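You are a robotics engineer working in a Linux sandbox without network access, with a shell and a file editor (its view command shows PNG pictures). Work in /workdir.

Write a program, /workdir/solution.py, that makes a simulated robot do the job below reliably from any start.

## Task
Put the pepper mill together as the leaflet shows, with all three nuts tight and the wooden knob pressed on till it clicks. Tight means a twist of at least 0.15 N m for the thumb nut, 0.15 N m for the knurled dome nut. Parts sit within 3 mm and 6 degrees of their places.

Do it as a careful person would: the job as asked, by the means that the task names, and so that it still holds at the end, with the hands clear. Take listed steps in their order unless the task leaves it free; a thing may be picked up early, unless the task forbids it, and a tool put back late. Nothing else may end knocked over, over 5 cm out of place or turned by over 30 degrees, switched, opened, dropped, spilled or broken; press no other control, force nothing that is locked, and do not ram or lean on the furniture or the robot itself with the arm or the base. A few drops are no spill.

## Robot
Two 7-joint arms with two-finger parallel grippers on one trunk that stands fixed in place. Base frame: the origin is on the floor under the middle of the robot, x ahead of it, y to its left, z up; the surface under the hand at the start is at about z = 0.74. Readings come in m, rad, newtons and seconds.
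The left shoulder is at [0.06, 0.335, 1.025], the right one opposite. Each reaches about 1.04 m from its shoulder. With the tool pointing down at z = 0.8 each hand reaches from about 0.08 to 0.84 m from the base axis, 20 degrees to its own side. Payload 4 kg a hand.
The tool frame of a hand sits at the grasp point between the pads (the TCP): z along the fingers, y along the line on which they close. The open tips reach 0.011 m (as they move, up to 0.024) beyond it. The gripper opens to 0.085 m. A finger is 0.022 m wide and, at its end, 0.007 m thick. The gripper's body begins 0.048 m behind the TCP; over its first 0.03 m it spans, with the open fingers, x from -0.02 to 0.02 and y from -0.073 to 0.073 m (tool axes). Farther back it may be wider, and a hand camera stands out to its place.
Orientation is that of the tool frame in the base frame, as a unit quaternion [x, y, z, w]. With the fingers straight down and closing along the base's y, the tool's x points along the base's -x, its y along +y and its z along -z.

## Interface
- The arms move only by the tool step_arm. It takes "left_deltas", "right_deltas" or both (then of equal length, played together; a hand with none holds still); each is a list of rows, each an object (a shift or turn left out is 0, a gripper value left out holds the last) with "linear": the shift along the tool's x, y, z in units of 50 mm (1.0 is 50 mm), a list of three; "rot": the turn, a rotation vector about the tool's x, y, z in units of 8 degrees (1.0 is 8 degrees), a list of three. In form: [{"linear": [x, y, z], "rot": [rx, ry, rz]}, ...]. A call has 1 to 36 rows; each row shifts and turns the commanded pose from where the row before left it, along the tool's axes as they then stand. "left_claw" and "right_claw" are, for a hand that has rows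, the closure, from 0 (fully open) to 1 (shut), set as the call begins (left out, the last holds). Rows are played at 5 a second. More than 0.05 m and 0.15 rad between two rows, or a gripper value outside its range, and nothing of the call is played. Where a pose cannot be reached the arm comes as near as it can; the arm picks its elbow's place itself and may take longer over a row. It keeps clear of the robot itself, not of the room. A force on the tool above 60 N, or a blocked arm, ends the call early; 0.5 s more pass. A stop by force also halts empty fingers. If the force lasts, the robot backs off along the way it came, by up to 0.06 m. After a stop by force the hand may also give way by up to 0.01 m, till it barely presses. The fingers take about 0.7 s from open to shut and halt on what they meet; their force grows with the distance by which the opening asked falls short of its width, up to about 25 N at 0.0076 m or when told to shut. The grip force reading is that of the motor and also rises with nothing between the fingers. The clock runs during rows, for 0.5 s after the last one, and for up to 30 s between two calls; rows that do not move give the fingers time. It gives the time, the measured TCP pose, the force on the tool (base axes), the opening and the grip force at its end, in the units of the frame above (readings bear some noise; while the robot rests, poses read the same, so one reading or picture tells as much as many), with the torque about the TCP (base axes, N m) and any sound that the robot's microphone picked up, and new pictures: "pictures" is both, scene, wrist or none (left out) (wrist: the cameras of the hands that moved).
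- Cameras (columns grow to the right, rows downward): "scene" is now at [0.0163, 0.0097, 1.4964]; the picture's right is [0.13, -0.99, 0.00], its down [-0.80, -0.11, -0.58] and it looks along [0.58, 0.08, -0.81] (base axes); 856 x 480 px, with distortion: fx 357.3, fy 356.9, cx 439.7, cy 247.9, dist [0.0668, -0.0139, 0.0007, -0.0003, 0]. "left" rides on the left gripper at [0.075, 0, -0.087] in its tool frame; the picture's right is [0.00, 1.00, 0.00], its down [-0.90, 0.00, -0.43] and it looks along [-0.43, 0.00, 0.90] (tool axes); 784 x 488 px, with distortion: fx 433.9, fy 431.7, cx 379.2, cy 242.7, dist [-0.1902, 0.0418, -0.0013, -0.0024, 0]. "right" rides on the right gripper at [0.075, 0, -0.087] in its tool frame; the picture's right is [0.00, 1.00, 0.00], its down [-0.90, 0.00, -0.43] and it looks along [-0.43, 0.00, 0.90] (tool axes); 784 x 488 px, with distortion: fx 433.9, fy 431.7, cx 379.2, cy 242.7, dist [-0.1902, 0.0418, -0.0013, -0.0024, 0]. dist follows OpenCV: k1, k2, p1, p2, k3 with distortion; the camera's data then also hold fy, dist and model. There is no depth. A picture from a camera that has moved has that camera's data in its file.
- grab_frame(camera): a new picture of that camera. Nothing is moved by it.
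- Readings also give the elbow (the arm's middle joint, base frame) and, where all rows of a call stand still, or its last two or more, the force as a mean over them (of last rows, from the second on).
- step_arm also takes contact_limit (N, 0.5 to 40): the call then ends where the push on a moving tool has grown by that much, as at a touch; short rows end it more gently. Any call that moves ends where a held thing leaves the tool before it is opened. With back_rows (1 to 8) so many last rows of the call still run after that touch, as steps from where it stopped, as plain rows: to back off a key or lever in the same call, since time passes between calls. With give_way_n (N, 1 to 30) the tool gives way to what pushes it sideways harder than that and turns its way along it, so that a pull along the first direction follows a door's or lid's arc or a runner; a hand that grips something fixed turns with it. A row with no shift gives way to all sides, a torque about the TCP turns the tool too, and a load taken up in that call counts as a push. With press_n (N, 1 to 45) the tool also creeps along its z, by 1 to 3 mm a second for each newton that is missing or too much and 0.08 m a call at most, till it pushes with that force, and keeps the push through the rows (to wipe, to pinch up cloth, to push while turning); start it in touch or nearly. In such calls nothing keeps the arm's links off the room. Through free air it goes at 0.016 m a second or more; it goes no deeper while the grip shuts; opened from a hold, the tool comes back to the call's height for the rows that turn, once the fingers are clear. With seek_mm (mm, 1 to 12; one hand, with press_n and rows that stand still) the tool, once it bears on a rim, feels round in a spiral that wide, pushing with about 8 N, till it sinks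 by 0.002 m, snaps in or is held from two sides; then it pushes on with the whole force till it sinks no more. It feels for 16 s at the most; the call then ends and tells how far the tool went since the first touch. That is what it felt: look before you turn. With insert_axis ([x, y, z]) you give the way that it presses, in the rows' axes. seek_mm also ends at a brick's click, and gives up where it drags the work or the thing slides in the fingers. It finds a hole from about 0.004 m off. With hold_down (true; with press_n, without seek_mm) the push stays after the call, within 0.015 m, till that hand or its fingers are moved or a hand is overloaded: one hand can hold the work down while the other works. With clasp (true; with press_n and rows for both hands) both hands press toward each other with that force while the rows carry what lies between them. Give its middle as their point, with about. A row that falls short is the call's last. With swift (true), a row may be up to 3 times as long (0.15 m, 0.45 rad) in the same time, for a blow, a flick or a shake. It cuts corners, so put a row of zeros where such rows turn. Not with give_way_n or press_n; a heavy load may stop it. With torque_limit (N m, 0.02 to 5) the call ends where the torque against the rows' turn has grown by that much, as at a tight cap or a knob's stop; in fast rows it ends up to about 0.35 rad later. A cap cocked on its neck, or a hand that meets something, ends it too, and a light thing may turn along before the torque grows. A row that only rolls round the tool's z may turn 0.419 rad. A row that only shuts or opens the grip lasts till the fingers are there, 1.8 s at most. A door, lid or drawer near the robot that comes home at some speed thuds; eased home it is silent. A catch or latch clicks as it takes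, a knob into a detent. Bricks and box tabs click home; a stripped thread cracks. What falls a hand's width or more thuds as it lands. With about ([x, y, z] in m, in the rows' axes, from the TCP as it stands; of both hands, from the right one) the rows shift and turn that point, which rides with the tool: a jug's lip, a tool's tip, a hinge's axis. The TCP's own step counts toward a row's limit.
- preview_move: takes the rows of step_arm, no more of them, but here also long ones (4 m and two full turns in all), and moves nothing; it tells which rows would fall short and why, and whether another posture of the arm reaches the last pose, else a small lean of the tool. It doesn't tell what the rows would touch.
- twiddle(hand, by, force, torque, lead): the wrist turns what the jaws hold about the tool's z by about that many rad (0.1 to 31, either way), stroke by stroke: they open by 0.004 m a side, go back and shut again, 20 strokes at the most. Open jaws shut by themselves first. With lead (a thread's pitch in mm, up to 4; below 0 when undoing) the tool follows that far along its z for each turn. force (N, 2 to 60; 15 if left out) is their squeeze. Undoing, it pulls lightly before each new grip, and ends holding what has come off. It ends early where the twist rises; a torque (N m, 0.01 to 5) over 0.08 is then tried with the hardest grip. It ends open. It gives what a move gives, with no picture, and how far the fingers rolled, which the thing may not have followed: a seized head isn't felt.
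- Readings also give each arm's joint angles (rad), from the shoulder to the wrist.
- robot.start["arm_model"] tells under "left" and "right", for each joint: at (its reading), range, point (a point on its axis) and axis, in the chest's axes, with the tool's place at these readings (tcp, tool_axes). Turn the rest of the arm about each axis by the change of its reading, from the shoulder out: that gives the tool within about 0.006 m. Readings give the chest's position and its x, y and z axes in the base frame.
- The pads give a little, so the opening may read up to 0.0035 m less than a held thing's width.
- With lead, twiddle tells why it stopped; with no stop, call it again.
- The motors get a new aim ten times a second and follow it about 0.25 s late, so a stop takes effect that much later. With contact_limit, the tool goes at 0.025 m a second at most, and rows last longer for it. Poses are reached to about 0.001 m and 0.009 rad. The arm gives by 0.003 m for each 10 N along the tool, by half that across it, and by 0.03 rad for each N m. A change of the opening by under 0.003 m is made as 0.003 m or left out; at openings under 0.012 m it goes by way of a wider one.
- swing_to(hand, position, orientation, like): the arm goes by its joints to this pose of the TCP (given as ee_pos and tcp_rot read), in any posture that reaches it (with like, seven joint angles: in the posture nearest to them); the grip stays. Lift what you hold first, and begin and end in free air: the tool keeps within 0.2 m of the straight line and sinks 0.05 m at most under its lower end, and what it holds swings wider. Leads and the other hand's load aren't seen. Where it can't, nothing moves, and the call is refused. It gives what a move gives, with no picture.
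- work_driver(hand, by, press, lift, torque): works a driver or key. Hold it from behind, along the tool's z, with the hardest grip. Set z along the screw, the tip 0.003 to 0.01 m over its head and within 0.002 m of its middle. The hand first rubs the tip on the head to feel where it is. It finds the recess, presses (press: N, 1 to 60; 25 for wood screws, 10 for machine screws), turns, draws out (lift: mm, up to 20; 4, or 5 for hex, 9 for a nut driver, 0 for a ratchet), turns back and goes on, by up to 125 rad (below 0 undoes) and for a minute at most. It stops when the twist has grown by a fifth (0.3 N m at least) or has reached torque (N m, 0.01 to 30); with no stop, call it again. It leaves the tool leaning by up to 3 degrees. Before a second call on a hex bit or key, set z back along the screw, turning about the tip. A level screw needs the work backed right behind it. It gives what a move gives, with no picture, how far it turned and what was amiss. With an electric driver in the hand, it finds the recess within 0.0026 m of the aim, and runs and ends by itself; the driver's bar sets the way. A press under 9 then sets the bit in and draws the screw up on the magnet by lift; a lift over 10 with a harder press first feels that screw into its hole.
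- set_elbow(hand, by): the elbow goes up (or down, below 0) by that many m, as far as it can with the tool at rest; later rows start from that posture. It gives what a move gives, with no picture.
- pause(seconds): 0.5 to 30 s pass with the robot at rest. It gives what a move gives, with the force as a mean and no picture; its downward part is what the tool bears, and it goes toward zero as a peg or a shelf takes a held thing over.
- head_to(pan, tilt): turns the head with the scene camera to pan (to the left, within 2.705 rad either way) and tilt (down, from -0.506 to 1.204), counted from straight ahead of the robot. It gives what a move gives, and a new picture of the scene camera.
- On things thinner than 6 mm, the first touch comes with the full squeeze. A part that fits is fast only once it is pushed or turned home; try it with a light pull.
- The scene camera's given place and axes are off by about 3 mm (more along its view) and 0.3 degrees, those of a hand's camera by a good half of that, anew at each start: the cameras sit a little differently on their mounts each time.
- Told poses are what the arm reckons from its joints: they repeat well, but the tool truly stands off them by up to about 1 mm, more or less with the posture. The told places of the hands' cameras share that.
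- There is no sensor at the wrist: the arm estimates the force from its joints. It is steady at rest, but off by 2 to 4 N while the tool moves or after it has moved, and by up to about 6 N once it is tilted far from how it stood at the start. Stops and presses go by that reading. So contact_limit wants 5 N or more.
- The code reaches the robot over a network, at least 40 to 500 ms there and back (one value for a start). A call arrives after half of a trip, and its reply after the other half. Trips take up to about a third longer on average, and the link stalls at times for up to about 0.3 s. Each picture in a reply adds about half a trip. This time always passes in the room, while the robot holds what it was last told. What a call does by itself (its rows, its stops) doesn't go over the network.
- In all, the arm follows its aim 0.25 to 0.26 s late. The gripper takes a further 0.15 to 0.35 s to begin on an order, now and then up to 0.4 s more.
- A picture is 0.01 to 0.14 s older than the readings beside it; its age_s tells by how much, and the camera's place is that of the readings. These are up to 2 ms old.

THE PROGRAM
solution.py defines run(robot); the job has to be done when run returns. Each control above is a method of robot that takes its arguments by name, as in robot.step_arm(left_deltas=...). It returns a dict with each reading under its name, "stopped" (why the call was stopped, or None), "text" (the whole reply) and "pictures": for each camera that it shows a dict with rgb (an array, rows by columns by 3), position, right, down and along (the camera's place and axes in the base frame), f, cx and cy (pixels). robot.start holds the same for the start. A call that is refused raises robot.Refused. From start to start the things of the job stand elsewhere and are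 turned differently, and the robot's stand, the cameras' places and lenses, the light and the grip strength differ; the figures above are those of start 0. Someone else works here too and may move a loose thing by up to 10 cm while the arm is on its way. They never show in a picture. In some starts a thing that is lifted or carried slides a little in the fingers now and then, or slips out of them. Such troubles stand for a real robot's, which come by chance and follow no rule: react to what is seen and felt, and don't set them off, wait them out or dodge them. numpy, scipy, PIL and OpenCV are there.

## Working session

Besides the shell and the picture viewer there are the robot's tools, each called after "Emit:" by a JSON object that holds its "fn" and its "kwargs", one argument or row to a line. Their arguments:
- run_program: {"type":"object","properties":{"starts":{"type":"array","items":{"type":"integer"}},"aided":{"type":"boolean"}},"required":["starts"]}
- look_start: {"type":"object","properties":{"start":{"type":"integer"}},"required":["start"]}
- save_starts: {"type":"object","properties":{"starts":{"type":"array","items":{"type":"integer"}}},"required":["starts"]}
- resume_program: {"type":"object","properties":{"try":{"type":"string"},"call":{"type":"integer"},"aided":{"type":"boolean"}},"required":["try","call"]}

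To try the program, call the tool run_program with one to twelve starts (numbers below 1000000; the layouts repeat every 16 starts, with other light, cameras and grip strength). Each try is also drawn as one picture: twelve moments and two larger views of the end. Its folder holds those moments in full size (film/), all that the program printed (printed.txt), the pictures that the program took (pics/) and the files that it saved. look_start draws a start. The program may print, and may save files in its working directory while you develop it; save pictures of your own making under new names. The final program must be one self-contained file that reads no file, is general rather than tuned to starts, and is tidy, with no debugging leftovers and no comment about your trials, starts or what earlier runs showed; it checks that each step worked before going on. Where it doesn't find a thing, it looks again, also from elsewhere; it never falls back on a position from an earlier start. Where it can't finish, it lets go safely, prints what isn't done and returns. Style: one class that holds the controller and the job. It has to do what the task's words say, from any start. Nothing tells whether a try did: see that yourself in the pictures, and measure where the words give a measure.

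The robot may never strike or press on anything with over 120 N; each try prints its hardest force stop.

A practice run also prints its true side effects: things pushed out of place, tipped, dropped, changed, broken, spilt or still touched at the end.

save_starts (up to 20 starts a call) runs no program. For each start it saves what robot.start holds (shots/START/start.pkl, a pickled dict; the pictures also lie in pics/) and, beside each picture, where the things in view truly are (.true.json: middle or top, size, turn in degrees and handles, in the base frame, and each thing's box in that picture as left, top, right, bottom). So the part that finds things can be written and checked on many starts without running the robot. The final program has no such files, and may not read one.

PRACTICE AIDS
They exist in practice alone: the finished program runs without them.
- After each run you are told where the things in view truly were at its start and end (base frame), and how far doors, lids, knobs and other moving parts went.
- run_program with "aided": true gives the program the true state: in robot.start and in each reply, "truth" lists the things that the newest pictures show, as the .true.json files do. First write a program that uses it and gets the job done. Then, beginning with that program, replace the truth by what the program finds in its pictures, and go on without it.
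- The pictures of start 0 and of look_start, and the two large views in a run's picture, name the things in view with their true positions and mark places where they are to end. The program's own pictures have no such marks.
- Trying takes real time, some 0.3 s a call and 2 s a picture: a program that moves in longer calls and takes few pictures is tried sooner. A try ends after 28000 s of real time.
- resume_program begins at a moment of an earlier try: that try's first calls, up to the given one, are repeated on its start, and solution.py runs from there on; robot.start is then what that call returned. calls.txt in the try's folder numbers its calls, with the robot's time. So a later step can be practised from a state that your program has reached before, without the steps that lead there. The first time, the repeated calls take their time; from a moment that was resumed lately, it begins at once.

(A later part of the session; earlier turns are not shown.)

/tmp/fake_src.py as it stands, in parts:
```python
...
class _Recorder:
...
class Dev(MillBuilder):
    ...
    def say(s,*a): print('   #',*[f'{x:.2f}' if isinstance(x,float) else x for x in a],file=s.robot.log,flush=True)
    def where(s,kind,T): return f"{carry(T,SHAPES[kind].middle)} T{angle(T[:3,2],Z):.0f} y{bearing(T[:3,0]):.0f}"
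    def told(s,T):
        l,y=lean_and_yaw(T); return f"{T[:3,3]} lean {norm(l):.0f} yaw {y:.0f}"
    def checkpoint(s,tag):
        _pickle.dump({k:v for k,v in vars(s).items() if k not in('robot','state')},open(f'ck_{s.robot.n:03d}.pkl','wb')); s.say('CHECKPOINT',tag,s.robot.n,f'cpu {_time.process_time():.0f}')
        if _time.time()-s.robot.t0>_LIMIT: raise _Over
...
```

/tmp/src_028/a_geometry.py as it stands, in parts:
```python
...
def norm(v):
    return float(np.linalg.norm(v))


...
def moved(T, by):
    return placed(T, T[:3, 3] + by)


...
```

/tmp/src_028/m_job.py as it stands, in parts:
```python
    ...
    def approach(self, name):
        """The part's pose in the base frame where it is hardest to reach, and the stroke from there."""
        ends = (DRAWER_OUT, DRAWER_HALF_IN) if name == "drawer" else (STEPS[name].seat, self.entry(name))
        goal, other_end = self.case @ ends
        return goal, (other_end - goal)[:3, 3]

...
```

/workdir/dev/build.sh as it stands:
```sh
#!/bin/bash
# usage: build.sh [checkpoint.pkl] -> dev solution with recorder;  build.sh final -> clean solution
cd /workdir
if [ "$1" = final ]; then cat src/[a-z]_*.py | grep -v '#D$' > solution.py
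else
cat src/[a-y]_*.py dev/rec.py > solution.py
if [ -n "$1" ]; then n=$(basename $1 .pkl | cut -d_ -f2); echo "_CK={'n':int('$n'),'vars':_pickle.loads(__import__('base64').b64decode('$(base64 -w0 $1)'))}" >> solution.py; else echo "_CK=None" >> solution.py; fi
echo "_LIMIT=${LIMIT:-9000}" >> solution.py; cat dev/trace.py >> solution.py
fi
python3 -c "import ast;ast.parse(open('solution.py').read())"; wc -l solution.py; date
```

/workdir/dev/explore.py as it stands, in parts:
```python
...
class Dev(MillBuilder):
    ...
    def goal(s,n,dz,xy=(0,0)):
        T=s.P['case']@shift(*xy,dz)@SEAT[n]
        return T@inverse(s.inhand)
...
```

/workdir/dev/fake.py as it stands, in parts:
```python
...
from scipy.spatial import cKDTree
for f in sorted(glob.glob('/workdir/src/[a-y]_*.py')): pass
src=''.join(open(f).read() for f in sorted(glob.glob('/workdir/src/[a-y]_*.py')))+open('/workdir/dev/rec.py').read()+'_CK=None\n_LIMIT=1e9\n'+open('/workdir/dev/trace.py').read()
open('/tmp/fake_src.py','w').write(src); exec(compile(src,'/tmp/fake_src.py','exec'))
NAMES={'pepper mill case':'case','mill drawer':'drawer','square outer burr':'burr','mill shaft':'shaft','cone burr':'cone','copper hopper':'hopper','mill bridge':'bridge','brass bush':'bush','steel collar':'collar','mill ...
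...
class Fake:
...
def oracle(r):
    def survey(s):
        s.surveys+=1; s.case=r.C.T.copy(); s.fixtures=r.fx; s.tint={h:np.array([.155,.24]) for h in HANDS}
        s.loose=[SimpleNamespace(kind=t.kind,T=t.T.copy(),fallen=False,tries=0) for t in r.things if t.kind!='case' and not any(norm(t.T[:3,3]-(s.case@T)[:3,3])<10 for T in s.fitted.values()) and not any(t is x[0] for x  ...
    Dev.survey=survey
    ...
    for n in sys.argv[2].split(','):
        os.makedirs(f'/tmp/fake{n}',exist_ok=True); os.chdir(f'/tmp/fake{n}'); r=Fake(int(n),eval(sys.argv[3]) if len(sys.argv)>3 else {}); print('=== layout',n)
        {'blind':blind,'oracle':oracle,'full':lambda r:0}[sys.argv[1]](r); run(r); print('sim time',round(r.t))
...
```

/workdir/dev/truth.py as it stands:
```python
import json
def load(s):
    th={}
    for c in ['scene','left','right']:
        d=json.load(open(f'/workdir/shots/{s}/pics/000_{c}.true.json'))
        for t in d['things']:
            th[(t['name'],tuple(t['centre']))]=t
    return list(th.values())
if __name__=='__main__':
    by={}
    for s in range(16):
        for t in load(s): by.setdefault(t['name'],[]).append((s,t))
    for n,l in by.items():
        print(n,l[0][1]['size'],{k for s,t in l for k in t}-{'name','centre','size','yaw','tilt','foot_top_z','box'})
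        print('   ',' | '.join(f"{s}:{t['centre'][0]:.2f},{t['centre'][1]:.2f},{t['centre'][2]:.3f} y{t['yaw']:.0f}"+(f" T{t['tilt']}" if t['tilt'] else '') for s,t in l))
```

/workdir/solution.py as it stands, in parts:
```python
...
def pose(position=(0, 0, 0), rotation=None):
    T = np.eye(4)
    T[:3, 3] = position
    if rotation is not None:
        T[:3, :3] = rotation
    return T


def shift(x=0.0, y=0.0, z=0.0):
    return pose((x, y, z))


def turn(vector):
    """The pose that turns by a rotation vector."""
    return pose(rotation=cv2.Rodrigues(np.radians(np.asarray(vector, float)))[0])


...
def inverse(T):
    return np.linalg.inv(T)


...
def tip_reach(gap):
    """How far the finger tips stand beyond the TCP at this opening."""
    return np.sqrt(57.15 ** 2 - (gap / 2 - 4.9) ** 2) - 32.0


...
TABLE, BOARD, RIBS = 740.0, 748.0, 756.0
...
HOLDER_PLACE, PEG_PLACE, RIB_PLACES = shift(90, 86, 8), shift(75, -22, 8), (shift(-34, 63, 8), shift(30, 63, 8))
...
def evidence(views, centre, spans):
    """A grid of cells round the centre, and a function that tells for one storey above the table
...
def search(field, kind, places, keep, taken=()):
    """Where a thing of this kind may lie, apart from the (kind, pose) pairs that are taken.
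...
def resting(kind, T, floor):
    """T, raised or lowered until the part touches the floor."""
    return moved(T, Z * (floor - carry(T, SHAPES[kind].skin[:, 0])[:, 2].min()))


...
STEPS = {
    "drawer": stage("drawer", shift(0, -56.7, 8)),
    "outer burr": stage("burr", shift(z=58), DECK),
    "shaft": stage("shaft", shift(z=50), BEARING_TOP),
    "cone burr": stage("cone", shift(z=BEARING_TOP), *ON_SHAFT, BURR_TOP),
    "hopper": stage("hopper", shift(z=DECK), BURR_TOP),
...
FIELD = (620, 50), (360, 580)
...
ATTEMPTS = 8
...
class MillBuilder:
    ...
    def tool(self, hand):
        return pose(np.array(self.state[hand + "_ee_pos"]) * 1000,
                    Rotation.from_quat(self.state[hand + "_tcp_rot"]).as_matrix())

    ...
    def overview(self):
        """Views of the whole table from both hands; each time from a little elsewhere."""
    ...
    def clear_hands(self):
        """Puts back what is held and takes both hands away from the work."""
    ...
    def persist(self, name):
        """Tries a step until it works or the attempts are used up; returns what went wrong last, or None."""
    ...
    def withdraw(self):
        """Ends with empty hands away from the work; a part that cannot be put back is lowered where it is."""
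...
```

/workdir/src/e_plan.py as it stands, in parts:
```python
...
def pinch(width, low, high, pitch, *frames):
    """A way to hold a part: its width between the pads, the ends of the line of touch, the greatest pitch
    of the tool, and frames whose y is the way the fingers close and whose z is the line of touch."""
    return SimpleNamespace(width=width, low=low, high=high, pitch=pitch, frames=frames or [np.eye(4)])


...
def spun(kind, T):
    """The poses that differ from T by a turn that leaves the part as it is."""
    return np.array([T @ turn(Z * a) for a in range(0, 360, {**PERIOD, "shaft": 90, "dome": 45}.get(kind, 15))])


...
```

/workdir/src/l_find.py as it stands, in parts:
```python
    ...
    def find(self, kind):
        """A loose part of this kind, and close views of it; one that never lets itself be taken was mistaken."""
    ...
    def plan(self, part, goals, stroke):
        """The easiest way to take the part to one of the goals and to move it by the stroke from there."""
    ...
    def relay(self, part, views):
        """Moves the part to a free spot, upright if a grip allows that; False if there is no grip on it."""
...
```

```bash
cd /workdir; dev/build.sh; cat >> solution.py <<'E'

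def run(robot):
    r=_Recorder(robot); r.start={'arm_model':_ARM,**robot.start}
    d=Dev(r); d.finished=list(STEPS)[:10]
    d.case=pose((556,92,740))@turn(Z*-84); d.fitted={n:STEPS[n].seat for n in d.finished}; d.fitted['shaft']=d.fitted['shaft']@turn(Z*-1)
    R=shift(595,-200,740)@turn(Z*-90); S=shift(648,279,BOARD)@turn(Z*-99); B=S@inverse(HOLDER_PLACE)
    d.fixtures=[('board',B),('board',R),('holder',S),('peg',B@PEG_PLACE),*(('rib',R@p) for p in RIB_PLACES)]
    est=resting('crank',d.tool('right')@shift(0,0,tip_reach(22)-3)@turn(X*180)@turn(Z*0)@shift(-4,0,-4),TABLE)
    d.say('tool',d.told(d.tool('right')),d.where('crank',est))
    d.clear_hands()
    views=d.overview(); d.fixtures.insert(0,('leaflet',search(evidence(views,*FIELD),'leaflet',1,2)[0][1]))
    d.loose=[SimpleNamespace(kind=k,T=T,fallen=k=='crank',tries=0) for k,T in (('crank',est),('knob',shift(696,60,740)),('dome',shift(410,-46,740)))]
    d.checkpoint('crank')
    global ATTEMPTS; ATTEMPTS=3
    print(d.persist('crank')); d.checkpoint('after'); d.withdraw()
E
python3 -c "
import pickle,json; st=pickle.load(open('/workdir/shots/0/start.pkl','rb')); print('_ARM=',{h:{k:v for k,v in st['arm_model'][h].items()} for h in ('left','right')})" >> solution.py; python3 -c "import ast;ast.parse(open('solution.py').read())"
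```

```text
2460 solution.py
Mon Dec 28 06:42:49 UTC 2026
```

Emit:
{"fn": "resume_program", "kwargs": {
  "try": "028_start64",
  "call": 432
}}

```text
start 64: the program ran to its end; ended at 1699 s after 95 calls; force stops 0; side effects: none; picture: runs/029_start64/film.png
truly, at the start (base frame, m): pepper mill case middle [0.556, 0.092, 0.807], turned -82.0 degrees; mill drawer middle [0.49, 0.434, 0.765], turned 15.0 degrees; square outer burr middle [0.482, 0.286, 0.763], turned 20.0 degrees; mill shaft middle [0.648, 0.279, 0.803], turned -99.0 degrees; cone burr middle [0.702, 0.46, 0.769], turned 162.0 degrees; copper hopper middle [0.653, 0.379, 0.768], turned -99.0 degrees; mill bridge middle [0.687, -0.198, 0.76], turned -90.0 degrees; brass bush middle [0.539, -0.021, 0.748], turned 118.0 degrees; steel collar middle [0.575, -0.2, 0.752], turned -90.0 degrees; mill crank middle [0.635, -0.192, 0.769], turned -90.0 degrees; thumb nut middle [0.645, -0.086, 0.755], turned -44.0 degrees; thumb nut middle [0.587, -0.144, 0.755], turned 100.0 degrees; knurled dome nut middle [0.41, -0.046, 0.749], turned -45.0 degrees; wooden crank knob middle [0.696, 0.06, 0.757], turned -33.0 degrees; ribbed white board middle [0.595, -0.2, 0.75], turned -90.0 degrees; large white board middle [0.577, 0.381, 0.759], turned -99.0 degrees
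truly, at the end (base frame, m): pepper mill case middle [0.561, 0.092, 0.807], turned -84.0 degrees; mill drawer middle [0.544, 0.09, 0.765], turned -84.0 degrees; square outer burr middle [0.556, 0.092, 0.813], turned -174.0 degrees; mill shaft middle [0.556, 0.092, 0.845], turned -85.0 degrees; cone burr middle [0.556, 0.092, 0.825], turned 24.0 degrees; copper hopper middle [0.556, 0.092, 0.835], turned -142.0 degrees; mill bridge middle [0.556, 0.092, 0.859], turned -84.0 degrees; steel collar middle [0.557, 0.092, 0.876], turned -174.0 degrees; mill crank middle [0.561, 0.054, 0.891], turned -84.0 degrees; thumb nut middle [0.562, 0.042, 0.87], turned -149.0 degrees; thumb nut middle [0.551, 0.142, 0.87], turned 10.0 degrees; knurled dome nut middle [0.41, -0.046, 0.749], turned -45.0 degrees; wooden crank knob middle [0.696, 0.06, 0.757], turned -33.0 degrees; folded orange t-shirt middle [0.555, -0.475, 0.771], turned -89.0 degrees; white cake box right side middle [0.418, 0.749, 0.741], turned to -0.0 degrees (shut 90.0, open 0.0); folded grey t-shirt middle [0.565, -0.471, 0.75], turned -91.0 degrees
truly, parts that move: white cake box right lid wing turns from 90 (shut) to 0 (open) degrees: 0 at the start, 0 to 0 on the way, 0 at the end; white cake box right side turns from 90 (shut) to 0 (open) degrees: -0 at the start, -0 to -0 on the way, -0 at the end; white cake box right back ear turns from 90 (shut) to 0 (open) degrees: 0 at the start, 0 to 0 on the way, 0 at the end
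Attempt 1 at the crank failed: stopped in row 21 (right hand): the held thing left the tool; the commanded pose is now the measured one.
35 TROUBLE crank stopped in row 21 (right hand): the held thing left the tool; the commanded pose is now the measured one
None
```

```bash
cd /workdir; cp /tmp/solution_028.py solution.py; grep -v "grab_frame" runs/029_start64/log.txt | cut -c1-230 | sed 's/q67=.*\]//' | head -120
```

```text
   # tool [588.9  -7.  916.4] lean 1 yaw 93 [591.  -40.2 753.8] T1 y-87
1 t=1373.5 w=2 step_arm steer<clear_hands {'right_deltas': 9, 'contact_limit': 15} r:[588.9, -7.6, 956.2] F[-1.1, 0.8, 1.0] g0.0/23.5  
2 t=1378.5 w=6 step_arm travel<park<clear_hands {'right_deltas': 20} r:[429.7, -599.7, 1039.8] F[-2.0, 0.0, 0.2] g0.0/23.3  
3 t=1387.7 w=15 step_arm travel<overview {'left_deltas': 36, 'left_claw': 0.0, 'right_deltas': 36, 'right_claw': 0.0} l:[387.0, 194.4, 1002.1] F[0.2, 2.0, 2.0] g85.2/0.0  F[-3.4, -0.5, 0
4 t=1389.1 w=16 step_arm travel<overview {'left_deltas': 3, 'left_claw': 0.0, 'right_deltas': 3, 'right_claw': 0.0} l:[384.9, 182.4, 1000.8] F[1.2, 4.3, 0.5] g85.2/0.2  F[-3.3, -0.5, 0.3
7 t=1393.4 w=22 step_arm travel<overview {'left_deltas': 10, 'left_claw': 0.0, 'right_deltas': 10, 'right_claw': 0.0} l:[390.6, 414.3, 1000.5] F[2.6, 0.5, -0.9] g85.2/0.0  F[-2.2, 0.7, 0.8
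10 t=1397.5 w=28 step_arm travel<overview {'left_deltas': 9, 'left_claw': 0.0, 'right_deltas': 9, 'right_claw': 0.0} l:[564.3, 389.2, 996.5] F[1.6, 1.9, 0.7] g85.2/0.0  
13 t=1401.7 w=34 step_arm travel<overview {'left_deltas': 10, 'left_claw': 0.0, 'right_deltas': 10, 'right_claw': 0.0} l:[551.8, 167.7, 996.4] F[1.3, 1.4, 1.1] g85.2/0.1  F[-2.5, 0.0, 1.1
16 t=1405.5 w=40 step_arm travel<overview {'left_deltas': 8, 'left_claw': 0.0, 'right_deltas': 8, 'right_claw': 0.0} l:[678.1, 140.6, 977.6] F[1.2, 2.7, -0.2] g85.2/0.1  F[-0.3, -0.4, 0.3
19 t=1409.7 w=46 step_arm travel<overview {'left_deltas': 10, 'left_claw': 0.0, 'right_deltas': 10, 'right_claw': 0.0} l:[696.8, 350.3, 976.5] F[0.9, 3.0, -1.0] g85.2/0.0  F[-1.5, 0.1, 0.1
   # calibrate left 0.96 [-0.3  1.1 -3.2] [0.2 0.3]
   # calibrate right 0.95 [-1.4  0.2 -3.3] [0.2 0.3]
   # CHECKPOINT crank 21 cpu 27
22 t=1440.7 w=90 step_arm travel<park<study<inspect<find<fetch {'left_deltas': 34} l:[431.0, 600.5, 1039.9] F[2.0, -0.7, 1.4] g85.2/0.0  
23 t=1444.2 w=92 step_arm travel<study<inspect<find<fetch<assemble {'right_deltas': 13, 'right_claw': 0.0} r:[587.6, -14.8, 865.8] F[-1.5, -0.7, -0.5] g84.7/0.1  
25 t=1449.2 w=97 step_arm travel<study<inspect<find<fetch<assemble {'right_deltas': 17, 'right_claw': 0.0} r:[617.2, -39.7, 866.3] F[-0.9, 1.4, 0.8] g84.7/0.1  
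   # match crank 0.09 [589.4 -39.3 751.9] T1 y-89 | 0.15 [592.8 -22.1 753.5] T0 y-76 | 0.44 [603.1 -16.8 751.6] T89 y-81 |
   # plan crank None 20.00
   # plan crank right 5.13 [594.6 -25.  776.5] lean 22 yaw -81 grip [ 41.5 -24.6   3.9] goal [ 381.6 -156.   774.6] lean 38 yaw 95
27 t=1485.2 w=218 step_arm travel<bring<take<relay<fetch<assemble {'right_deltas': 19, 'right_claw': 0.744} r:[594.1, -24.7, 831.6] F[-1.5, -1.2, 0.3] g22.3/0.0  
   # sight crank [ 0.1 -0.  -1.1] 0.69 0.65 0.74
29 t=1488.7 w=222 step_arm steer<take<relay<fetch<assemble<persist {'right_deltas': 9, 'contact_limit': 8} r:[593.9, -24.3, 789.7] F[-2.8, -0.6, 0.2] g22.3/0.0  
30 t=1490.2 w=224 step_arm steer<take<relay<fetch<assemble<persist {'right_deltas': 3, 'contact_limit': 8} r:[594.9, -25.4, 775.9] F[-2.3, -1.3, 0.5] g22.3/0.0  
   # sight crank [ 0.1 -1.5 -1.6] 0.66 0.75
32 t=1492.2 w=226 step_arm steer<take<relay<fetch<assemble<persist {'right_deltas': 2, 'contact_limit': 6.0} r:[594.3, -26.9, 773.6] F[-2.7, -0.2, 1.1] g22.3/0.0  
33 t=1493.9 w=228 step_arm set_fingers<take<relay<fetch<assemble<persist {'right_deltas': 1, 'right_claw': 1.0} r:[594.2, -26.6, 773.8] F[-3.0, -0.9, 1.1] g7.9/28.9  
   # gripped crank 7.90 [34.2 -3.9 34.4] [33.7 -3.9 34.5]
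34 t=1495.7 w=231 step_arm take<relay<fetch<assemble<persist {'right_deltas': 5} r:[594.1, -26.2, 814.4] F[-3.4, -1.1, -0.4] g7.9/29.0  
35 t=1500.7 w=237 step_arm travel<bring<set_down<relay<fetch<assemble {'right_deltas': 35} r:[476.7, -97.7, 840.5] F[-2.8, 1.0, -0.3] g0.0/21.7  STOP stopped in row 21 (right hand): the held thing left the tool;
   # TROUBLE crank stopped in row 21 (right hand): the held thing left the tool; the commanded pose is now the measured one
   # CHECKPOINT trouble 35 cpu 124
36 t=1502.6 w=239 pause notice_loss<recover<persist {'seconds': 1} 
37 t=1505.3 w=241 step_arm steer<clear_hands<recover<persist {'right_deltas': 9, 'contact_limit': 15} r:[476.7, -97.4, 880.5] F[-1.9, -0.2, -0.1] g0.0/21.7  
38 t=1510.0 w=245 step_arm travel<park<clear_hands<recover<persist {'right_deltas': 19} r:[429.9, -600.0, 1039.5] F[-3.2, 0.6, 0.6] g0.0/22.0  
39 t=1515.7 w=249 step_arm travel<study<inspect<find<fetch<assemble {'right_deltas': 17, 'right_claw': 0.0} r:[485.7, -122.0, 887.8] F[-1.1, -0.2, -0.2] g85.2/0.1  
41 t=1520.6 w=254 step_arm travel<study<inspect<find<fetch<assemble {'right_deltas': 17, 'right_claw': 0.0} r:[478.8, -84.5, 887.9] F[-1.6, -0.3, 0.1] g85.2/0.1  
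   # match crank 0.00 [ 463.8 -105.9  775.6] T93 y178 | 0.25 [475.8 -69.5 751.5] T0 y180 | 0.58 [477.  -61.7 750.9] T89 y179 |
43 t=1553.2 w=394 step_arm travel<study<inspect<find<fetch<assemble {'right_deltas': 6, 'right_claw': 0.0} r:[489.5, -39.8, 862.7] F[-1.9, 1.0, 0.6] g85.2/0.1  
45 t=1558.2 w=400 step_arm travel<study<inspect<find<fetch<assemble {'right_deltas': 17, 'right_claw': 0.0} r:[496.4, -78.0, 863.3] F[-1.4, -0.9, 0.7] g85.2/0.1  
   # match crank 0.56 [478.2 -61.5 750.5] T90 y179 | 0.31 [476.  -72.2 752.7] T0 y179 | 0.26 [483.3 -72.3 753.5] T0 y178 |
   # plan crank None 20.00
   # plan crank left 4.70 [478.9 -70.8 776.7] lean 4 yaw 179 grip [35.  26.1  3.9] goal [ 342.4 -117.5  775.8] lean 35 yaw -90
47 t=1573.2 w=423 step_arm travel<park<bring<take<relay<fetch {'right_deltas': 18} r:[429.5, -600.1, 1040.3] F[-1.8, -0.8, -0.1] g85.2/0.1  
48 t=1579.3 w=430 step_arm travel<bring<take<relay<fetch<assemble {'left_deltas': 22, 'left_claw': 0.744} l:[480.6, -71.3, 831.8] F[0.6, 1.3, 0.2] g22.1/0.0  
   # sight crank [-0.2  0.2  0.3] 0.67 0.63 0.73
50 t=1582.8 w=434 step_arm steer<take<relay<fetch<assemble<persist {'left_deltas': 9, 'contact_limit': 8} l:[479.0, -69.7, 790.9] F[1.4, 0.6, 0.9] g22.1/0.0  
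51 t=1584.3 w=435 step_arm steer<take<relay<fetch<assemble<persist {'left_deltas': 3, 'contact_limit': 8} l:[478.6, -70.2, 776.7] F[1.8, 1.8, 2.7] g22.1/0.0  
   # sight crank [-0.2 -0.1  1.6] 0.71 0.75
53 t=1586.5 w=439 step_arm set_fingers<take<relay<fetch<assemble<persist {'left_deltas': 1, 'left_claw': 1.0} l:[478.5, -70.3, 776.7] F[2.1, 2.1, 2.5] g7.9/28.2  
   # gripped crank 7.90 [35.   3.9 24.4] [35.   3.9 26.1]
54 t=1588.3 w=441 step_arm take<relay<fetch<assemble<persist {'left_deltas': 5} l:[478.5, -70.4, 817.3] F[1.7, 1.4, -2.8] g7.9/28.7  
55 t=1593.3 w=446 step_arm travel<bring<set_down<relay<fetch<assemble {'left_deltas': 20} l:[343.5, -117.2, 840.3] F[2.1, 2.3, -0.7] g7.9/28.4  
56 t=1595.5 w=448 step_arm steer<set_down<relay<fetch<assemble<persist {'left_deltas': 7, 'contact_limit': 6.0} l:[342.0, -116.4, 808.5] F[-0.4, 1.9, 0.9] g7.9/29.0  
57 t=1598.0 w=451 step_arm steer<set_down<relay<fetch<assemble<persist {'left_deltas': 8, 'contact_limit': 6.0} l:[342.5, -116.7, 779.7] F[-0.1, 1.6, 1.3] g7.9/29.0  
58 t=1600.6 w=453 step_arm steer<set_down<relay<fetch<assemble<persist {'left_deltas': 8, 'contact_limit': 6.0} l:[342.3, -117.2, 773.9] F[0.5, 2.1, 2.9] g7.9/28.5  STOP stopped in row 8 (left hand): the force o
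59 t=1602.1 w=455 step_arm set_fingers<let_go<release<set_down<relay<fetch {'left_deltas': 1, 'left_claw': 0.744} l:[342.4, -117.1, 773.7] F[1.2, 2.2, 1.5] g22.3/0.1  
60 t=1603.9 w=456 step_arm let_go<release<set_down<relay<fetch {'left_deltas': 5} l:[365.1, -116.8, 806.4] F[-0.8, 0.9, -0.2] g22.3/0.1  
61 t=1609.8 w=461 step_arm travel<park<study<inspect<find<fetch {'left_deltas': 23} l:[428.6, 601.7, 1035.4] F[1.7, -0.4, 1.8] g22.3/0.0  
62 t=1614.1 w=465 step_arm travel<study<inspect<find<fetch<assemble {'right_deltas': 17, 'right_claw': 0.0} r:[343.2, -127.8, 871.6] F[-0.4, -1.4, -0.5] g85.2/0.0  
64 t=1619.1 w=469 step_arm travel<study<inspect<find<fetch<assemble {'right_deltas': 17, 'right_claw': 0.0} r:[324.5, -94.8, 871.8] F[-0.5, -0.7, 0.6] g85.2/0.1  
   # match crank 0.13 [ 320.4 -121.4  755.9] T58 y-89 | 0.70 [ 333.3 -122.   751.2] T0 y-90 | 0.46 [ 332.6 -135.1  750.6] T0 y-91 |
   # plan crank left 2.41 [333.5 -88.  765.9] lean 0 yaw 90 grip [ 4.   0.  25.9] goal [556.4  88.  905.7] lean 0 yaw 96
66 t=1630.1 w=485 step_arm travel<park<bring<take<fetch<assemble {'right_deltas': 27} r:[429.3, -600.4, 1039.3] F[-1.4, -0.5, 1.6] g85.2/0.1  
67 t=1637.1 w=492 step_arm travel<bring<take<fetch<assemble<persist {'left_deltas': 28, 'left_claw': 0.576} l:[337.8, -88.0, 818.5] F[1.1, 0.9, 1.4] g36.5/0.1  
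   # sight crank [-0.2 -0.5 -2.2] 0.72 0.68 0.69
69 t=1640.6 w=496 step_arm steer<take<fetch<assemble<persist {'left_deltas': 9, 'contact_limit': 8} l:[334.9, -88.3, 777.1] F[1.0, 0.3, 2.5] g36.5/0.0  
70 t=1642.0 w=498 step_arm steer<take<fetch<assemble<persist {'left_deltas': 3, 'contact_limit': 8} l:[335.1, -87.9, 763.2] F[0.9, 1.4, 0.9] g36.5/0.2  
   # sight crank [ 0.  -0.7  1.5] 0.78 0.76
72 t=1643.8 w=501 step_arm steer<take<fetch<assemble<persist {'left_deltas': 1, 'contact_limit': 6.0} l:[335.3, -87.8, 765.0] F[0.8, 1.3, 0.9] g36.5/0.1  
73 t=1645.5 w=503 step_arm set_fingers<take<fetch<assemble<persist {'left_deltas': 1, 'left_claw': 1.0} l:[335.4, -88.1, 765.4] F[0.8, 0.5, 0.8] g22.1/28.9  
   # gripped crank 22.10 [-2.8 -0.  25.6] [-4.   0.  25.9]
74 t=1647.4 w=505 step_arm take<fetch<assemble<persist {'left_deltas': 5} l:[335.0, -88.0, 804.9] F[0.7, 0.0, -1.8] g22.1/29.1  
75 t=1652.1 w=511 step_arm travel<bring<fit<assemble<persist {'left_deltas': 19} l:[558.4, 89.6, 937.1] F[1.0, 1.5, 0.9] g22.1/28.9  
   # watch right [280 -20  72] 1.53 [0.4 0.4]
76 t=1656.9 w=517 step_arm travel<watch<fit<assemble<persist {'right_deltas': 18, 'right_claw': 0.0} r:[504.1, -50.4, 956.8] F[-3.5, -0.1, 0.9] g85.2/0.1  
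   # gauge crank case 0.69 d[ 0.   0.8 -0.2] 0.4 | shaft 0.61 [-0.   0.  50.1] lean[ 0. -0.] y-1.0 | HELD 0.64 [ -1.6   2.1 172.1] lean[1.2 2.1] y-0.3 d[-0.  -0.7 -0. ]
79 t=1665.0 w=536 step_arm steer<lower<pass_ledge<lower<fit<assemble {'left_deltas': 2, 'contact_limit': 6.0} l:[556.7, 88.5, 931.1] F[1.0, 1.2, 0.3] g22.1/28.8  
   # gauge crank case 0.66 d[-0.1 -0.  -0.2] -0.0 | shaft 0.53 [ 0.  0. 50.] lean[-0.  0.] y-1.0 | HELD 0.62 [  0.9   0.  165.4] lean[-1.1 -0. ] y-1.0 d[ 0.4 -0.6  0.4]
82 t=1669.4 w=546 step_arm steer<lower<pass_ledge<lower<fit<assemble {'left_deltas': 1, 'contact_limit': 6.0} l:[556.0, 89.8, 928.2] F[0.4, 1.2, 1.2] g22.1/29.0  
83 t=1670.5 w=548 step_arm steer<lower<pass_ledge<lower<fit<assemble {'left_deltas': 1, 'contact_limit': 6.0} l:[556.6, 88.7, 926.6] F[1.0, 1.4, 2.0] g22.1/28.7  
84 t=1672.7 w=550 step_arm steer<lower<pass_ledge<lower<fit<assemble {'left_deltas': 7, 'contact_limit': 6.0} l:[556.3, 90.0, 918.8] F[1.3, 0.9, 0.8] g22.1/28.1  
   # ledge crank 158.80 try 0 [ -0.5   0.2 153.1] [0.  0.1]
85 t=1674.0 w=551 step_arm steer<lower<pass_ledge<lower<fit<assemble {'left_deltas': 2, 'contact_limit': 6.0} l:[556.6, 89.6, 915.3] F[2.5, 0.5, 2.9] g22.1/28.6  
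86 t=1676.2 w=554 step_arm steer<lower<pass_ledge<lower<fit<assemble {'left_deltas': 7, 'contact_limit': 6.0} l:[556.7, 89.1, 907.8] F[1.3, 1.8, 1.1] g22.1/28.8  
   # ledge crank 147.40 try 0 [  0.2   0.5 142.2] [0.  0.1]
87 t=1678.1 w=557 step_arm steer<lower<fit<assemble<persist {'left_deltas': 5, 'contact_limit': 6.0} l:[557.1, 88.9, 906.2] F[0.7, 2.8, 5.5] g22.1/28.8  
88 t=1680.0 w=560 step_arm set_fingers<let_go<release<fit<assemble<persist {'left_deltas': 1, 'left_claw': 0.576} l:[557.0, 88.9, 906.1] F[0.6, 1.5, 0.8] g36.5/0.0  
89 t=1681.9 w=561 step_arm let_go<release<fit<assemble<persist {'left_deltas': 5} l:[557.1, 89.0, 942.2] F[1.8, 0.2, -0.2] g36.5/0.1  
   # gauge crank case 0.68 d[-0.1 -0.3 -0.1] -0.1 | crank 0.65 [ -0.3   0.5 141. ] lean[1.5 4. ] y-0.5
   # CHECKPOINT after 91 cpu 266
92 t=1687.5 w=570 pause notice_loss<withdraw {'seconds': 1} 
93 t=1690.2 w=572 step_arm steer<clear_hands<withdraw {'left_deltas': 9, 'contact_limit': 15} l:[555.1, 86.9, 983.7] F[1.9, 1.9, -0.8] g36.5/0.1  
94 t=1692.6 w=574 step_arm steer<clear_hands<withdraw {'right_deltas': 8, 'contact_limit': 15} r:[504.3, -50.7, 996.0] F[-1.8, -1.1, 0.1] g85.2/0.0  
95 t=1699.0 w=580 step_arm travel<park<clear_hands<withdraw {'left_deltas': 27, 'right_deltas': 27} l:[429.5, 599.6, 1040.3] F[1.2, -0.1, 1.2] g36.5/0.1  g85.2/0.0 q6
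```

```bash
cd /workdir; diff -r /tmp/src_028 src; sed -e "s#/workdir/src/#/tmp/src_028/#g; s#/tmp/fake_src.py#/tmp/fake_old_src.py#g; s#/tmp/fake{n}#/tmp/fakeold{n}#g" dev/fake.py > dev/fake_old.py
L=0,1,2,3,4,5,6,7,8,9,10,11,12,13,14,15
export OMP_NUM_THREADS=1 OPENBLAS_NUM_THREADS=1
(timeout 560 dev/py fake_old.py blind $L > /tmp/old.txt 2>&1 &) ; timeout 560 dev/py fake.py blind $L > /tmp/new.txt 2>&1; sleep 8
f(){ sed -E 's/cpu [0-9]+//; s/wall [0-9]+//' $1; }; wc -l /tmp/old.txt /tmp/new.txt; diff <(f /tmp/old.txt) <(f /tmp/new.txt) | head -20; grep -c "done 13" /tmp/old.txt /tmp/new.txt
```

```text
diff -r /tmp/src_028/b_parts.py src/b_parts.py
223a224,226
> # The turns about their length at which the flat bars may come to rest after a fall.
> ROLLS = {"crank": (0, 90, 180, 270), "bridge": (0, 90)}
> 
diff -r /tmp/src_028/d_search.py src/d_search.py
243c243,245
<     for tilt in np.linspace(0, 180, count) - 90 * (kind in PERIOD):
---
>     for roll, tilt in product(ROLLS.get(kind, (0,)), np.linspace(0, 180, count) - 90 * (kind in PERIOD)):
>         if roll and abs(tilt) > 20:
>             continue
246c248
<             T = pose(centre) @ turn(Z * yaw) @ turn(Y * tilt) @ pose(-s.middle)
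---
>             T = pose(centre) @ turn(Z * yaw) @ turn(Y * tilt) @ turn(X * roll) @ pose(-s.middle)
diff -r /tmp/src_028/e_plan.py src/e_plan.py
61a62,66
> def edgewise(x, half_width):
>     """The pinch that holds a flat bar by its faces, when it stands on its edge."""
>     return pinch(7.8, half_width - 6, half_width, 30, *(shift(x, 0, 3.9) @ turn(X * roll) for roll in (90, -90)))
> 
> 
69c74
<     "bridge": [pinch(23.9, 0, 7.8, 45)],
---
>     "bridge": [pinch(23.9, 0, 7.8, 45), edgewise(22, 12.0)],
73c78
<     "crank": [pinch(22.0, 0, 7.8, 45, shift(4))],
---
>     "crank": [pinch(22.0, 0, 7.8, 45, shift(4)), edgewise(35, 9.7)],
82a88
> TOPPLE = 55  # a flat bar that is let go at this roll falls on its face
diff -r /tmp/src_028/l_find.py src/l_find.py
296,297c296,300
<         for tilt in (*PUT_DOWN.get(kind, (0,)), angle(part.T[:3, 2], Z)):
<             lying = resting(kind, turn(Y * tilt) @ pose(-SHAPES[kind].middle), 4)
---
>         leans = [(tilt, 0) for tilt in (*PUT_DOWN.get(kind, (0,)), angle(part.T[:3, 2], Z))]
>         if kind in ROLLS and abs(part.T[2, 1]) > 0.7:
>             leans = [(0, np.copysign(TOPPLE, part.T[2, 1]))]
>         for tilt, roll in leans:
>             lying = resting(kind, turn(Y * tilt) @ turn(X * roll) @ pose(-SHAPES[kind].middle), 4)
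303a307
>                 part.fallen = bool(roll)
  1425 /tmp/old.txt
  1434 /tmp/new.txt
  2859 total
1425a1426,1434
>    # plan bush right 1.99 [661.  -68.  773.5] lean 0 yaw -42 grip [ 0.   0.  33.5] goal [525.   36.  888.5] lean 0 yaw 90
>       grip bush
>    # gripped bush 22.80 [ 0.  -0.  33.5] [-0.   0.  33.5]
>    # watch left [240 -40  62] 0.32 [0.6 0.6]
>    # ledge bush 158.80 try 0 [ -0.    0.  153.3] [-0. -0.]
>    # ledge bush 147.40 try 0 [ -0.    0.  141.9] [-0. -0.]
>    # ledge bush 139.50 try 0 [ -0.   0. 134.] [-0. -0.]
>    # ledge bush 123.00 try 0 [ -0.    0.  117.5] [0. 0.]
>    # CHECKPOINT collar 233 
/tmp/old.txt:12
/tmp/new.txt:12
```

```bash
cd /workdir; export OMP_NUM_THREADS=1 OPENBLAS_NUM_THREADS=1
cat > dev/edge.py <<'E'
import sys,os
from fake import *
kind,roll,n=sys.argv[1],float(sys.argv[2]),int(sys.argv[3])
os.makedirs('/tmp/edge'+kind,exist_ok=True); os.chdir('/tmp/edge'+kind)
r=Fake(n); oracle(r); d=Dev(r); d.finished=[]
t=[t for t in r.things if t.kind==kind][0]
t.T=resting(kind,shift(400,-60,0)@turn(Z*35)@turn(X*roll),TABLE)
for o in r.things:
    if o is not t and o.kind!='case' and norm(o.T[:2,3]-t.T[:2,3])<110: o.T=moved(o.T,(0,-250,0))
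d.survey(); p=[p for p in d.loose if p.kind==kind][0]; p.T=resting(kind,shift(420,-85,0)@turn(Z*80),TABLE); p.fallen=True
d.fitted={k:STEPS[k].seat for k in list(STEPS)[:list(STEPS).index(kind)]}
print('true',d.where(kind,t.T))
part,views=d.find(kind); goal,stroke=d.approach(kind)
print('direct',d.plan(part,spun(kind,goal),stroke))
d.take=lambda p,v,c:print('take',c.hand,c.pinch.width,'goal axes',c.goal[:3,:3].T); d.set_down=lambda T:0
print(d.relay(part,views),part.fallen)
E
(timeout 500 dev/py edge.py bridge 90 3 > /tmp/e1.txt 2>&1; timeout 300 dev/py edge.py crank 90 5 > /tmp/e2.txt 2>&1) &
timeout 250 dev/py fake_old.py blind 12,13,14,15 > /tmp/old.txt 2>&1; timeout 250 dev/py fake.py blind 12,13,14,15 > /tmp/new.txt 2>&1; wait
f(){ sed -E 's/cpu [0-9]+//; s/wall [0-9]+//' $1; }; diff <(f /tmp/old.txt) <(f /tmp/new.txt) | head; grep -c "done 13" /tmp/old.txt /tmp/new.txt; cat /tmp/e1.txt /tmp/e2.txt
```

```text
/tmp/old.txt:4
/tmp/new.txt:4
true [402.2 -63.2 752. ] T90 y35
   # match bridge 0.00 [418.4 -85.2 743.9] T0 y80 | 0.27 [406.6 -69.8 744.2] T0 y35 | 0.83 [402.2 -63.3 752.2] T91 y35 |
   # plan bridge None 20.00
direct None
   # plan bridge left 4.70 [420.3 -51.1 780.6] lean 1 yaw 35 grip [22.  28.4  3.9] goal [ 336.3 -142.   779.3] lean 35 yaw -90
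take left 7.8 goal axes [[-0.  -1.   0. ]
 [ 0.6 -0.   0.8]
 [-0.8  0.   0.6]]
True True
true [438.2 -49.1 750. ] T90 y35
   # match crank 0.01 [426.9 -48.4 752.5] T0 y78 | 0.32 [433.3 -44.9 752.9] T15 y-149 | 0.81 [438.2 -49.  750.7] T89 y35 |
   # plan crank None 20.00
direct None
   # plan crank right 4.61 [431.  -42.1 776.6] lean 2 yaw -145 grip [35.  26.1  3.9] goal [ 422.4 -157.5  775.8] lean 35 yaw 90
take right 7.8 goal axes [[-0.  -1.   0. ]
 [ 0.6 -0.   0.8]
 [-0.8  0.   0.6]]
True True
```

```bash
cd /workdir; cat dev/build.sh; cmp solution.py /tmp/solution_028.py && echo same_as_028; ls -la src dev | head -80
```

```text
#!/bin/bash
# usage: build.sh [checkpoint.pkl] -> dev solution with recorder;  build.sh final -> clean solution
cd /workdir
if [ "$1" = final ]; then cat src/[a-z]_*.py | grep -v '#D$' > solution.py
else
cat src/[a-y]_*.py dev/rec.py > solution.py
if [ -n "$1" ]; then n=$(basename $1 .pkl | cut -d_ -f2); echo "_CK={'n':int('$n'),'vars':_pickle.loads(__import__('base64').b64decode('$(base64 -w0 $1)'))}" >> solution.py; else echo "_CK=None" >> solution.py; fi
echo "_LIMIT=${LIMIT:-9000}" >> solution.py; cat dev/trace.py >> solution.py
fi
python3 -c "import ast;ast.parse(open('solution.py').read())"; wc -l solution.py; date
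same_as_028
dev:
total 228
drwxr-xr-x 2 agent agent  4096 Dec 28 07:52 .
drwxr-xr-x 8 agent agent  4096 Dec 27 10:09 ..
-rw-r--r-- 1 agent agent  2590 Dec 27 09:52 base.py
-rwxr-xr-x 1 agent agent   629 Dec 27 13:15 build.sh
-rw-r--r-- 1 agent agent  2286 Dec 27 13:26 bundle.py
-rw-r--r-- 1 agent agent  2529 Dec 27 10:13 collect.py
-rw-r--r-- 1 agent agent  1221 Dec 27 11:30 crops.py
-rw-r--r-- 1 agent agent  1097 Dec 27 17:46 cs.py
-rw-r--r-- 1 agent agent  1291 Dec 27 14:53 ct.py
-rw-r--r-- 1 agent agent  2033 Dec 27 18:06 drops.py
-rw-r--r-- 1 agent agent   915 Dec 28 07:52 edge.py
-rw-r--r-- 1 agent agent 11999 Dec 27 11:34 explore.py
-rw-r--r-- 1 agent agent 12798 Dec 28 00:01 fake.py
-rw-r--r-- 1 agent agent 12812 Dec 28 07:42 fake_old.py
-rw-r--r-- 1 agent agent   941 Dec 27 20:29 fin.py
-rw-r--r-- 1 agent agent   602 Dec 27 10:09 fit0.py
-rw-r--r-- 1 agent agent   514 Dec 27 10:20 fit1.py
-rw-r--r-- 1 agent agent  1261 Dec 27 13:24 gv.py
-rw-r--r-- 1 agent agent  1514 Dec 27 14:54 ht.py
-rw-r--r-- 1 agent agent   619 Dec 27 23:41 jt.py
-rw-r--r-- 1 agent agent   626 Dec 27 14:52 lg.py
-rw-r--r-- 1 agent agent  3508 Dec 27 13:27 lib.py
-rw-r--r-- 1 agent agent  1298 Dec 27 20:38 lint.py
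-rw-r--r-- 1 agent agent  2099 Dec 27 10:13 meas.py
-rw-r--r-- 1 agent agent   356 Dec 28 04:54 mk.sh
-rw-r--r-- 1 agent agent   642 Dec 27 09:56 mont.py
-rw-r--r-- 1 agent agent  1812 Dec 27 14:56 mount.py
-rw-r--r-- 1 agent agent  1025 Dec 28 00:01 mt.py
-rw-r--r-- 1 agent agent   523 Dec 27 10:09 pad0.py
-rw-r--r-- 1 agent agent  1386 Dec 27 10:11 pad1.py
-rw-r--r-- 1 agent agent  2028 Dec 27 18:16 pr.py
-rw-r--r-- 1 agent agent  1248 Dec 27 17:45 pt.py
-rwxr-xr-x 1 agent agent    83 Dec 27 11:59 py
-rw-r--r-- 1 agent agent  2206 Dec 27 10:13 rec.py
-rw-r--r-- 1 agent agent   493 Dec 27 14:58 recal.py
-rw-r--r-- 1 agent agent  1490 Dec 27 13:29 rg.py
-rw-r--r-- 1 agent agent  4304 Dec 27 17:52 seq.py
-rw-r--r-- 1 agent agent  1258 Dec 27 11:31 sets.py
-rw-r--r-- 1 agent agent   255 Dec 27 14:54 stack.py
-rw-r--r-- 1 agent agent   169 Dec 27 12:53 sub.py
-rw-r--r-- 1 agent agent   935 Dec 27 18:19 sv.py
-rw-r--r-- 1 agent agent  1655 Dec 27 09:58 t1.py
-rw-r--r-- 1 agent agent   360 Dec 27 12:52 t2.py
-rw-r--r-- 1 agent agent  2335 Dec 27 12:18 t_search.py
-rw-r--r-- 1 agent agent  2339 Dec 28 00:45 trace.py
-rw-r--r-- 1 agent agent   698 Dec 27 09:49 truth.py
-rw-r--r-- 1 agent agent  4784 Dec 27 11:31 tune.py

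src:
total 144
drwxr-xr-x 2 agent agent  4096 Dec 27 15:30 .
drwxr-xr-x 8 agent agent  4096 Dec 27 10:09 ..
-rw-r--r-- 1 agent agent  9058 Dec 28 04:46 a_geometry.py
-rw-r--r-- 1 agent agent 11834 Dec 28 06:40 b_parts.py
-rw-r--r-- 1 agent agent 10721 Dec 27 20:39 c_vision.py
-rw-r--r-- 1 agent agent 19795 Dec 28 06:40 d_search.py
-rw-r--r-- 1 agent agent 10445 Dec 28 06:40 e_plan.py
-rw-r--r-- 1 agent agent 14630 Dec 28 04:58 k_control.py
-rw-r--r-- 1 agent agent 18139 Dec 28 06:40 l_find.py
-rw-r--r-- 1 agent agent 25426 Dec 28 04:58 m_job.py
-rw-r--r-- 1 agent agent    47 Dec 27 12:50 z_run.py
```

```bash
cd /workdir; dev/build.sh final; python3 dev/lint.py; diff /tmp/solution_028.py solution.py; python3 -c "import runpy; d=runpy.run_path('solution.py'); print('run' in d, [k for k,v in d.items() if isinstance(v,type)])"; grep -nE '#D|pickle|open\(|truth|imwrite|\.save\(|_CK|_LIMIT' solution.py
```

```text
2382 solution.py
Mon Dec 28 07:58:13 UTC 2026
481a482,484
> # The turns about their length at which the flat bars may come to rest after a fall.
> ROLLS = {"crank": (0, 90, 180, 270), "bridge": (0, 90)}
> 
936c939,941
<     for tilt in np.linspace(0, 180, count) - 90 * (kind in PERIOD):
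---
>     for roll, tilt in product(ROLLS.get(kind, (0,)), np.linspace(0, 180, count) - 90 * (kind in PERIOD)):
>         if roll and abs(tilt) > 20:
>             continue
939c944
<             T = pose(centre) @ turn(Z * yaw) @ turn(Y * tilt) @ pose(-s.middle)
---
>             T = pose(centre) @ turn(Z * yaw) @ turn(Y * tilt) @ turn(X * roll) @ pose(-s.middle)
1137a1143,1147
> def edgewise(x, half_width):
>     """The pinch that holds a flat bar by its faces, when it stands on its edge."""
>     return pinch(7.8, half_width - 6, half_width, 30, *(shift(x, 0, 3.9) @ turn(X * roll) for roll in (90, -90)))
> 
> 
1145c1155
<     "bridge": [pinch(23.9, 0, 7.8, 45)],
---
>     "bridge": [pinch(23.9, 0, 7.8, 45), edgewise(22, 12.0)],
1149c1159
<     "crank": [pinch(22.0, 0, 7.8, 45, shift(4))],
---
>     "crank": [pinch(22.0, 0, 7.8, 45, shift(4)), edgewise(35, 9.7)],
1158a1169
> TOPPLE = 55  # a flat bar that is let go at this roll falls on its face
1843,1844c1854,1858
<         for tilt in (*PUT_DOWN.get(kind, (0,)), angle(part.T[:3, 2], Z)):
<             lying = resting(kind, turn(Y * tilt) @ pose(-SHAPES[kind].middle), 4)
---
>         leans = [(tilt, 0) for tilt in (*PUT_DOWN.get(kind, (0,)), angle(part.T[:3, 2], Z))]
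>         if kind in ROLLS and abs(part.T[2, 1]) > 0.7:
>             leans = [(0, np.copysign(TOPPLE, part.T[2, 1]))]
>         for tilt, roll in leans:
>             lying = resting(kind, turn(Y * tilt) @ turn(X * roll) @ pose(-SHAPES[kind].middle), 4)
1850a1865
>                 part.fallen = bool(roll)
True ['suppress', 'islice', 'product', 'SimpleNamespace', 'Rotation', 'MillBuilder']
```

```bash
cd /workdir; grep -nE '#|"""' solution.py | grep -iE 'trial|\btry\b|tries|start [0-9]|earlier run|showed|batch|debug|todo|practice' ; echo ---; grep -n 'print(' solution.py; echo ---; sed -n 1,30p solution.py; echo ...; tail -75 solution.py; cp solution.py /tmp/solution_final.py
```

```text
1004:# to try, and the toll for each mm or degree of them.
1265:# Where to try again, as x, y and yaw, when a part catches on a ledge.
2344:        """Tries a step until it works or the attempts are used up; returns what went wrong last, or None."""
---
2355:                print(f"Attempt {attempt + 1} at the {name} failed: {error}.")
2370:                print(f"The hands could not be taken clear: {error}.")
2376:                print(f"Not done: {', '.join(list(STEPS)[index:])} ({trouble}).")
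---
"""Assembles the pepper mill with two arms, guided by the hand cameras and by touch.

Lengths are in mm and angles in degrees; a pose is a 4x4 matrix in the base frame.
"""
from contextlib import suppress
from functools import lru_cache
from itertools import islice, product
from types import SimpleNamespace

import cv2
import numpy as np
from scipy.spatial.transform import Rotation

X, Y, Z = np.eye(3)


# ---------------------------------------------------------------- poses

def unit(v):
    v = np.asarray(v, float)
    return v / np.maximum(np.linalg.norm(v, axis=-1, keepdims=True), 1e-12)


def norm(v):
    return float(np.linalg.norm(v))


def pose(position=(0, 0, 0), rotation=None):
    T = np.eye(4)
    T[:3, 3] = position
...

    def notice_loss(self):
        """Counts a part that has left the fingers among the loose ones again."""
        self.note(self.robot.pause(seconds=1))
        held = self.held
        if held and not self.grasps(held.hand):
            held.part.T = resting(held.part.kind, self.tool(held.hand) @ held.T, TABLE)
            held.part.fallen = True
            self.loose.append(held.part)
            self.held = None

    def clear_hands(self):
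        """Puts back what is held and takes both hands away from the work."""
        if self.held:
            self.set_down(self.held.part.T)
        for hand in HANDS:
            if self.tool(hand)[2, 3] < TABLE + 230:
                if self.grasps(hand):
                    self.set_fingers(hand, self.gap(hand) + SPARE)
                self.steer(hand, moved(self.aim[hand], 40 * way_out(self.aim[hand])), limit=15)
        self.park(*HANDS)

    def recover(self, name):
        """Gets ready for another attempt; a part is taken anew if its grip has failed thrice or no longer suits."""
        self.notice_loss()
        held = self.held
        if held:
            held.setbacks += 1
        if not held or held.setbacks >= 3 or not self.holds(held.hand, held.pinch.width):
            self.clear_hands()
        if self.case_lost:
            self.find_case()
            if self.held and (name == "drawer" or not self.replan(name)):
                self.clear_hands()

    def persist(self, name):
        """Tries a step until it works or the attempts are used up; returns what went wrong last, or None."""
        trouble = None
        for attempt in range(ATTEMPTS):
            self.attempt = attempt
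            try:
                if trouble:
                    self.recover(name)
                self.assemble(name)
                return None
            except self.troubles as error:
                trouble = error
                print(f"Attempt {attempt + 1} at the {name} failed: {error}.")
        return trouble

    def withdraw(self):
        """Ends with empty hands away from the work; a part that cannot be put back is lowered where it is."""
        for last_resort in (False, False, True):
            try:
                self.notice_loss()
                if self.held and last_resort:
                    aim = self.aim[self.held.hand]
                    self.steer(self.held.hand, placed(aim, (*aim[:2, 3], TABLE)))
                    self.release()
                self.clear_hands()
                return
            except self.troubles as error:
                print(f"The hands could not be taken clear: {error}.")

    def build(self):
        for index, name in enumerate(STEPS):
            trouble = self.persist(name)
            if trouble:
                print(f"Not done: {', '.join(list(STEPS)[index:])} ({trouble}).")
                break
        self.withdraw()


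def run(robot):
    MillBuilder(robot).build()
```

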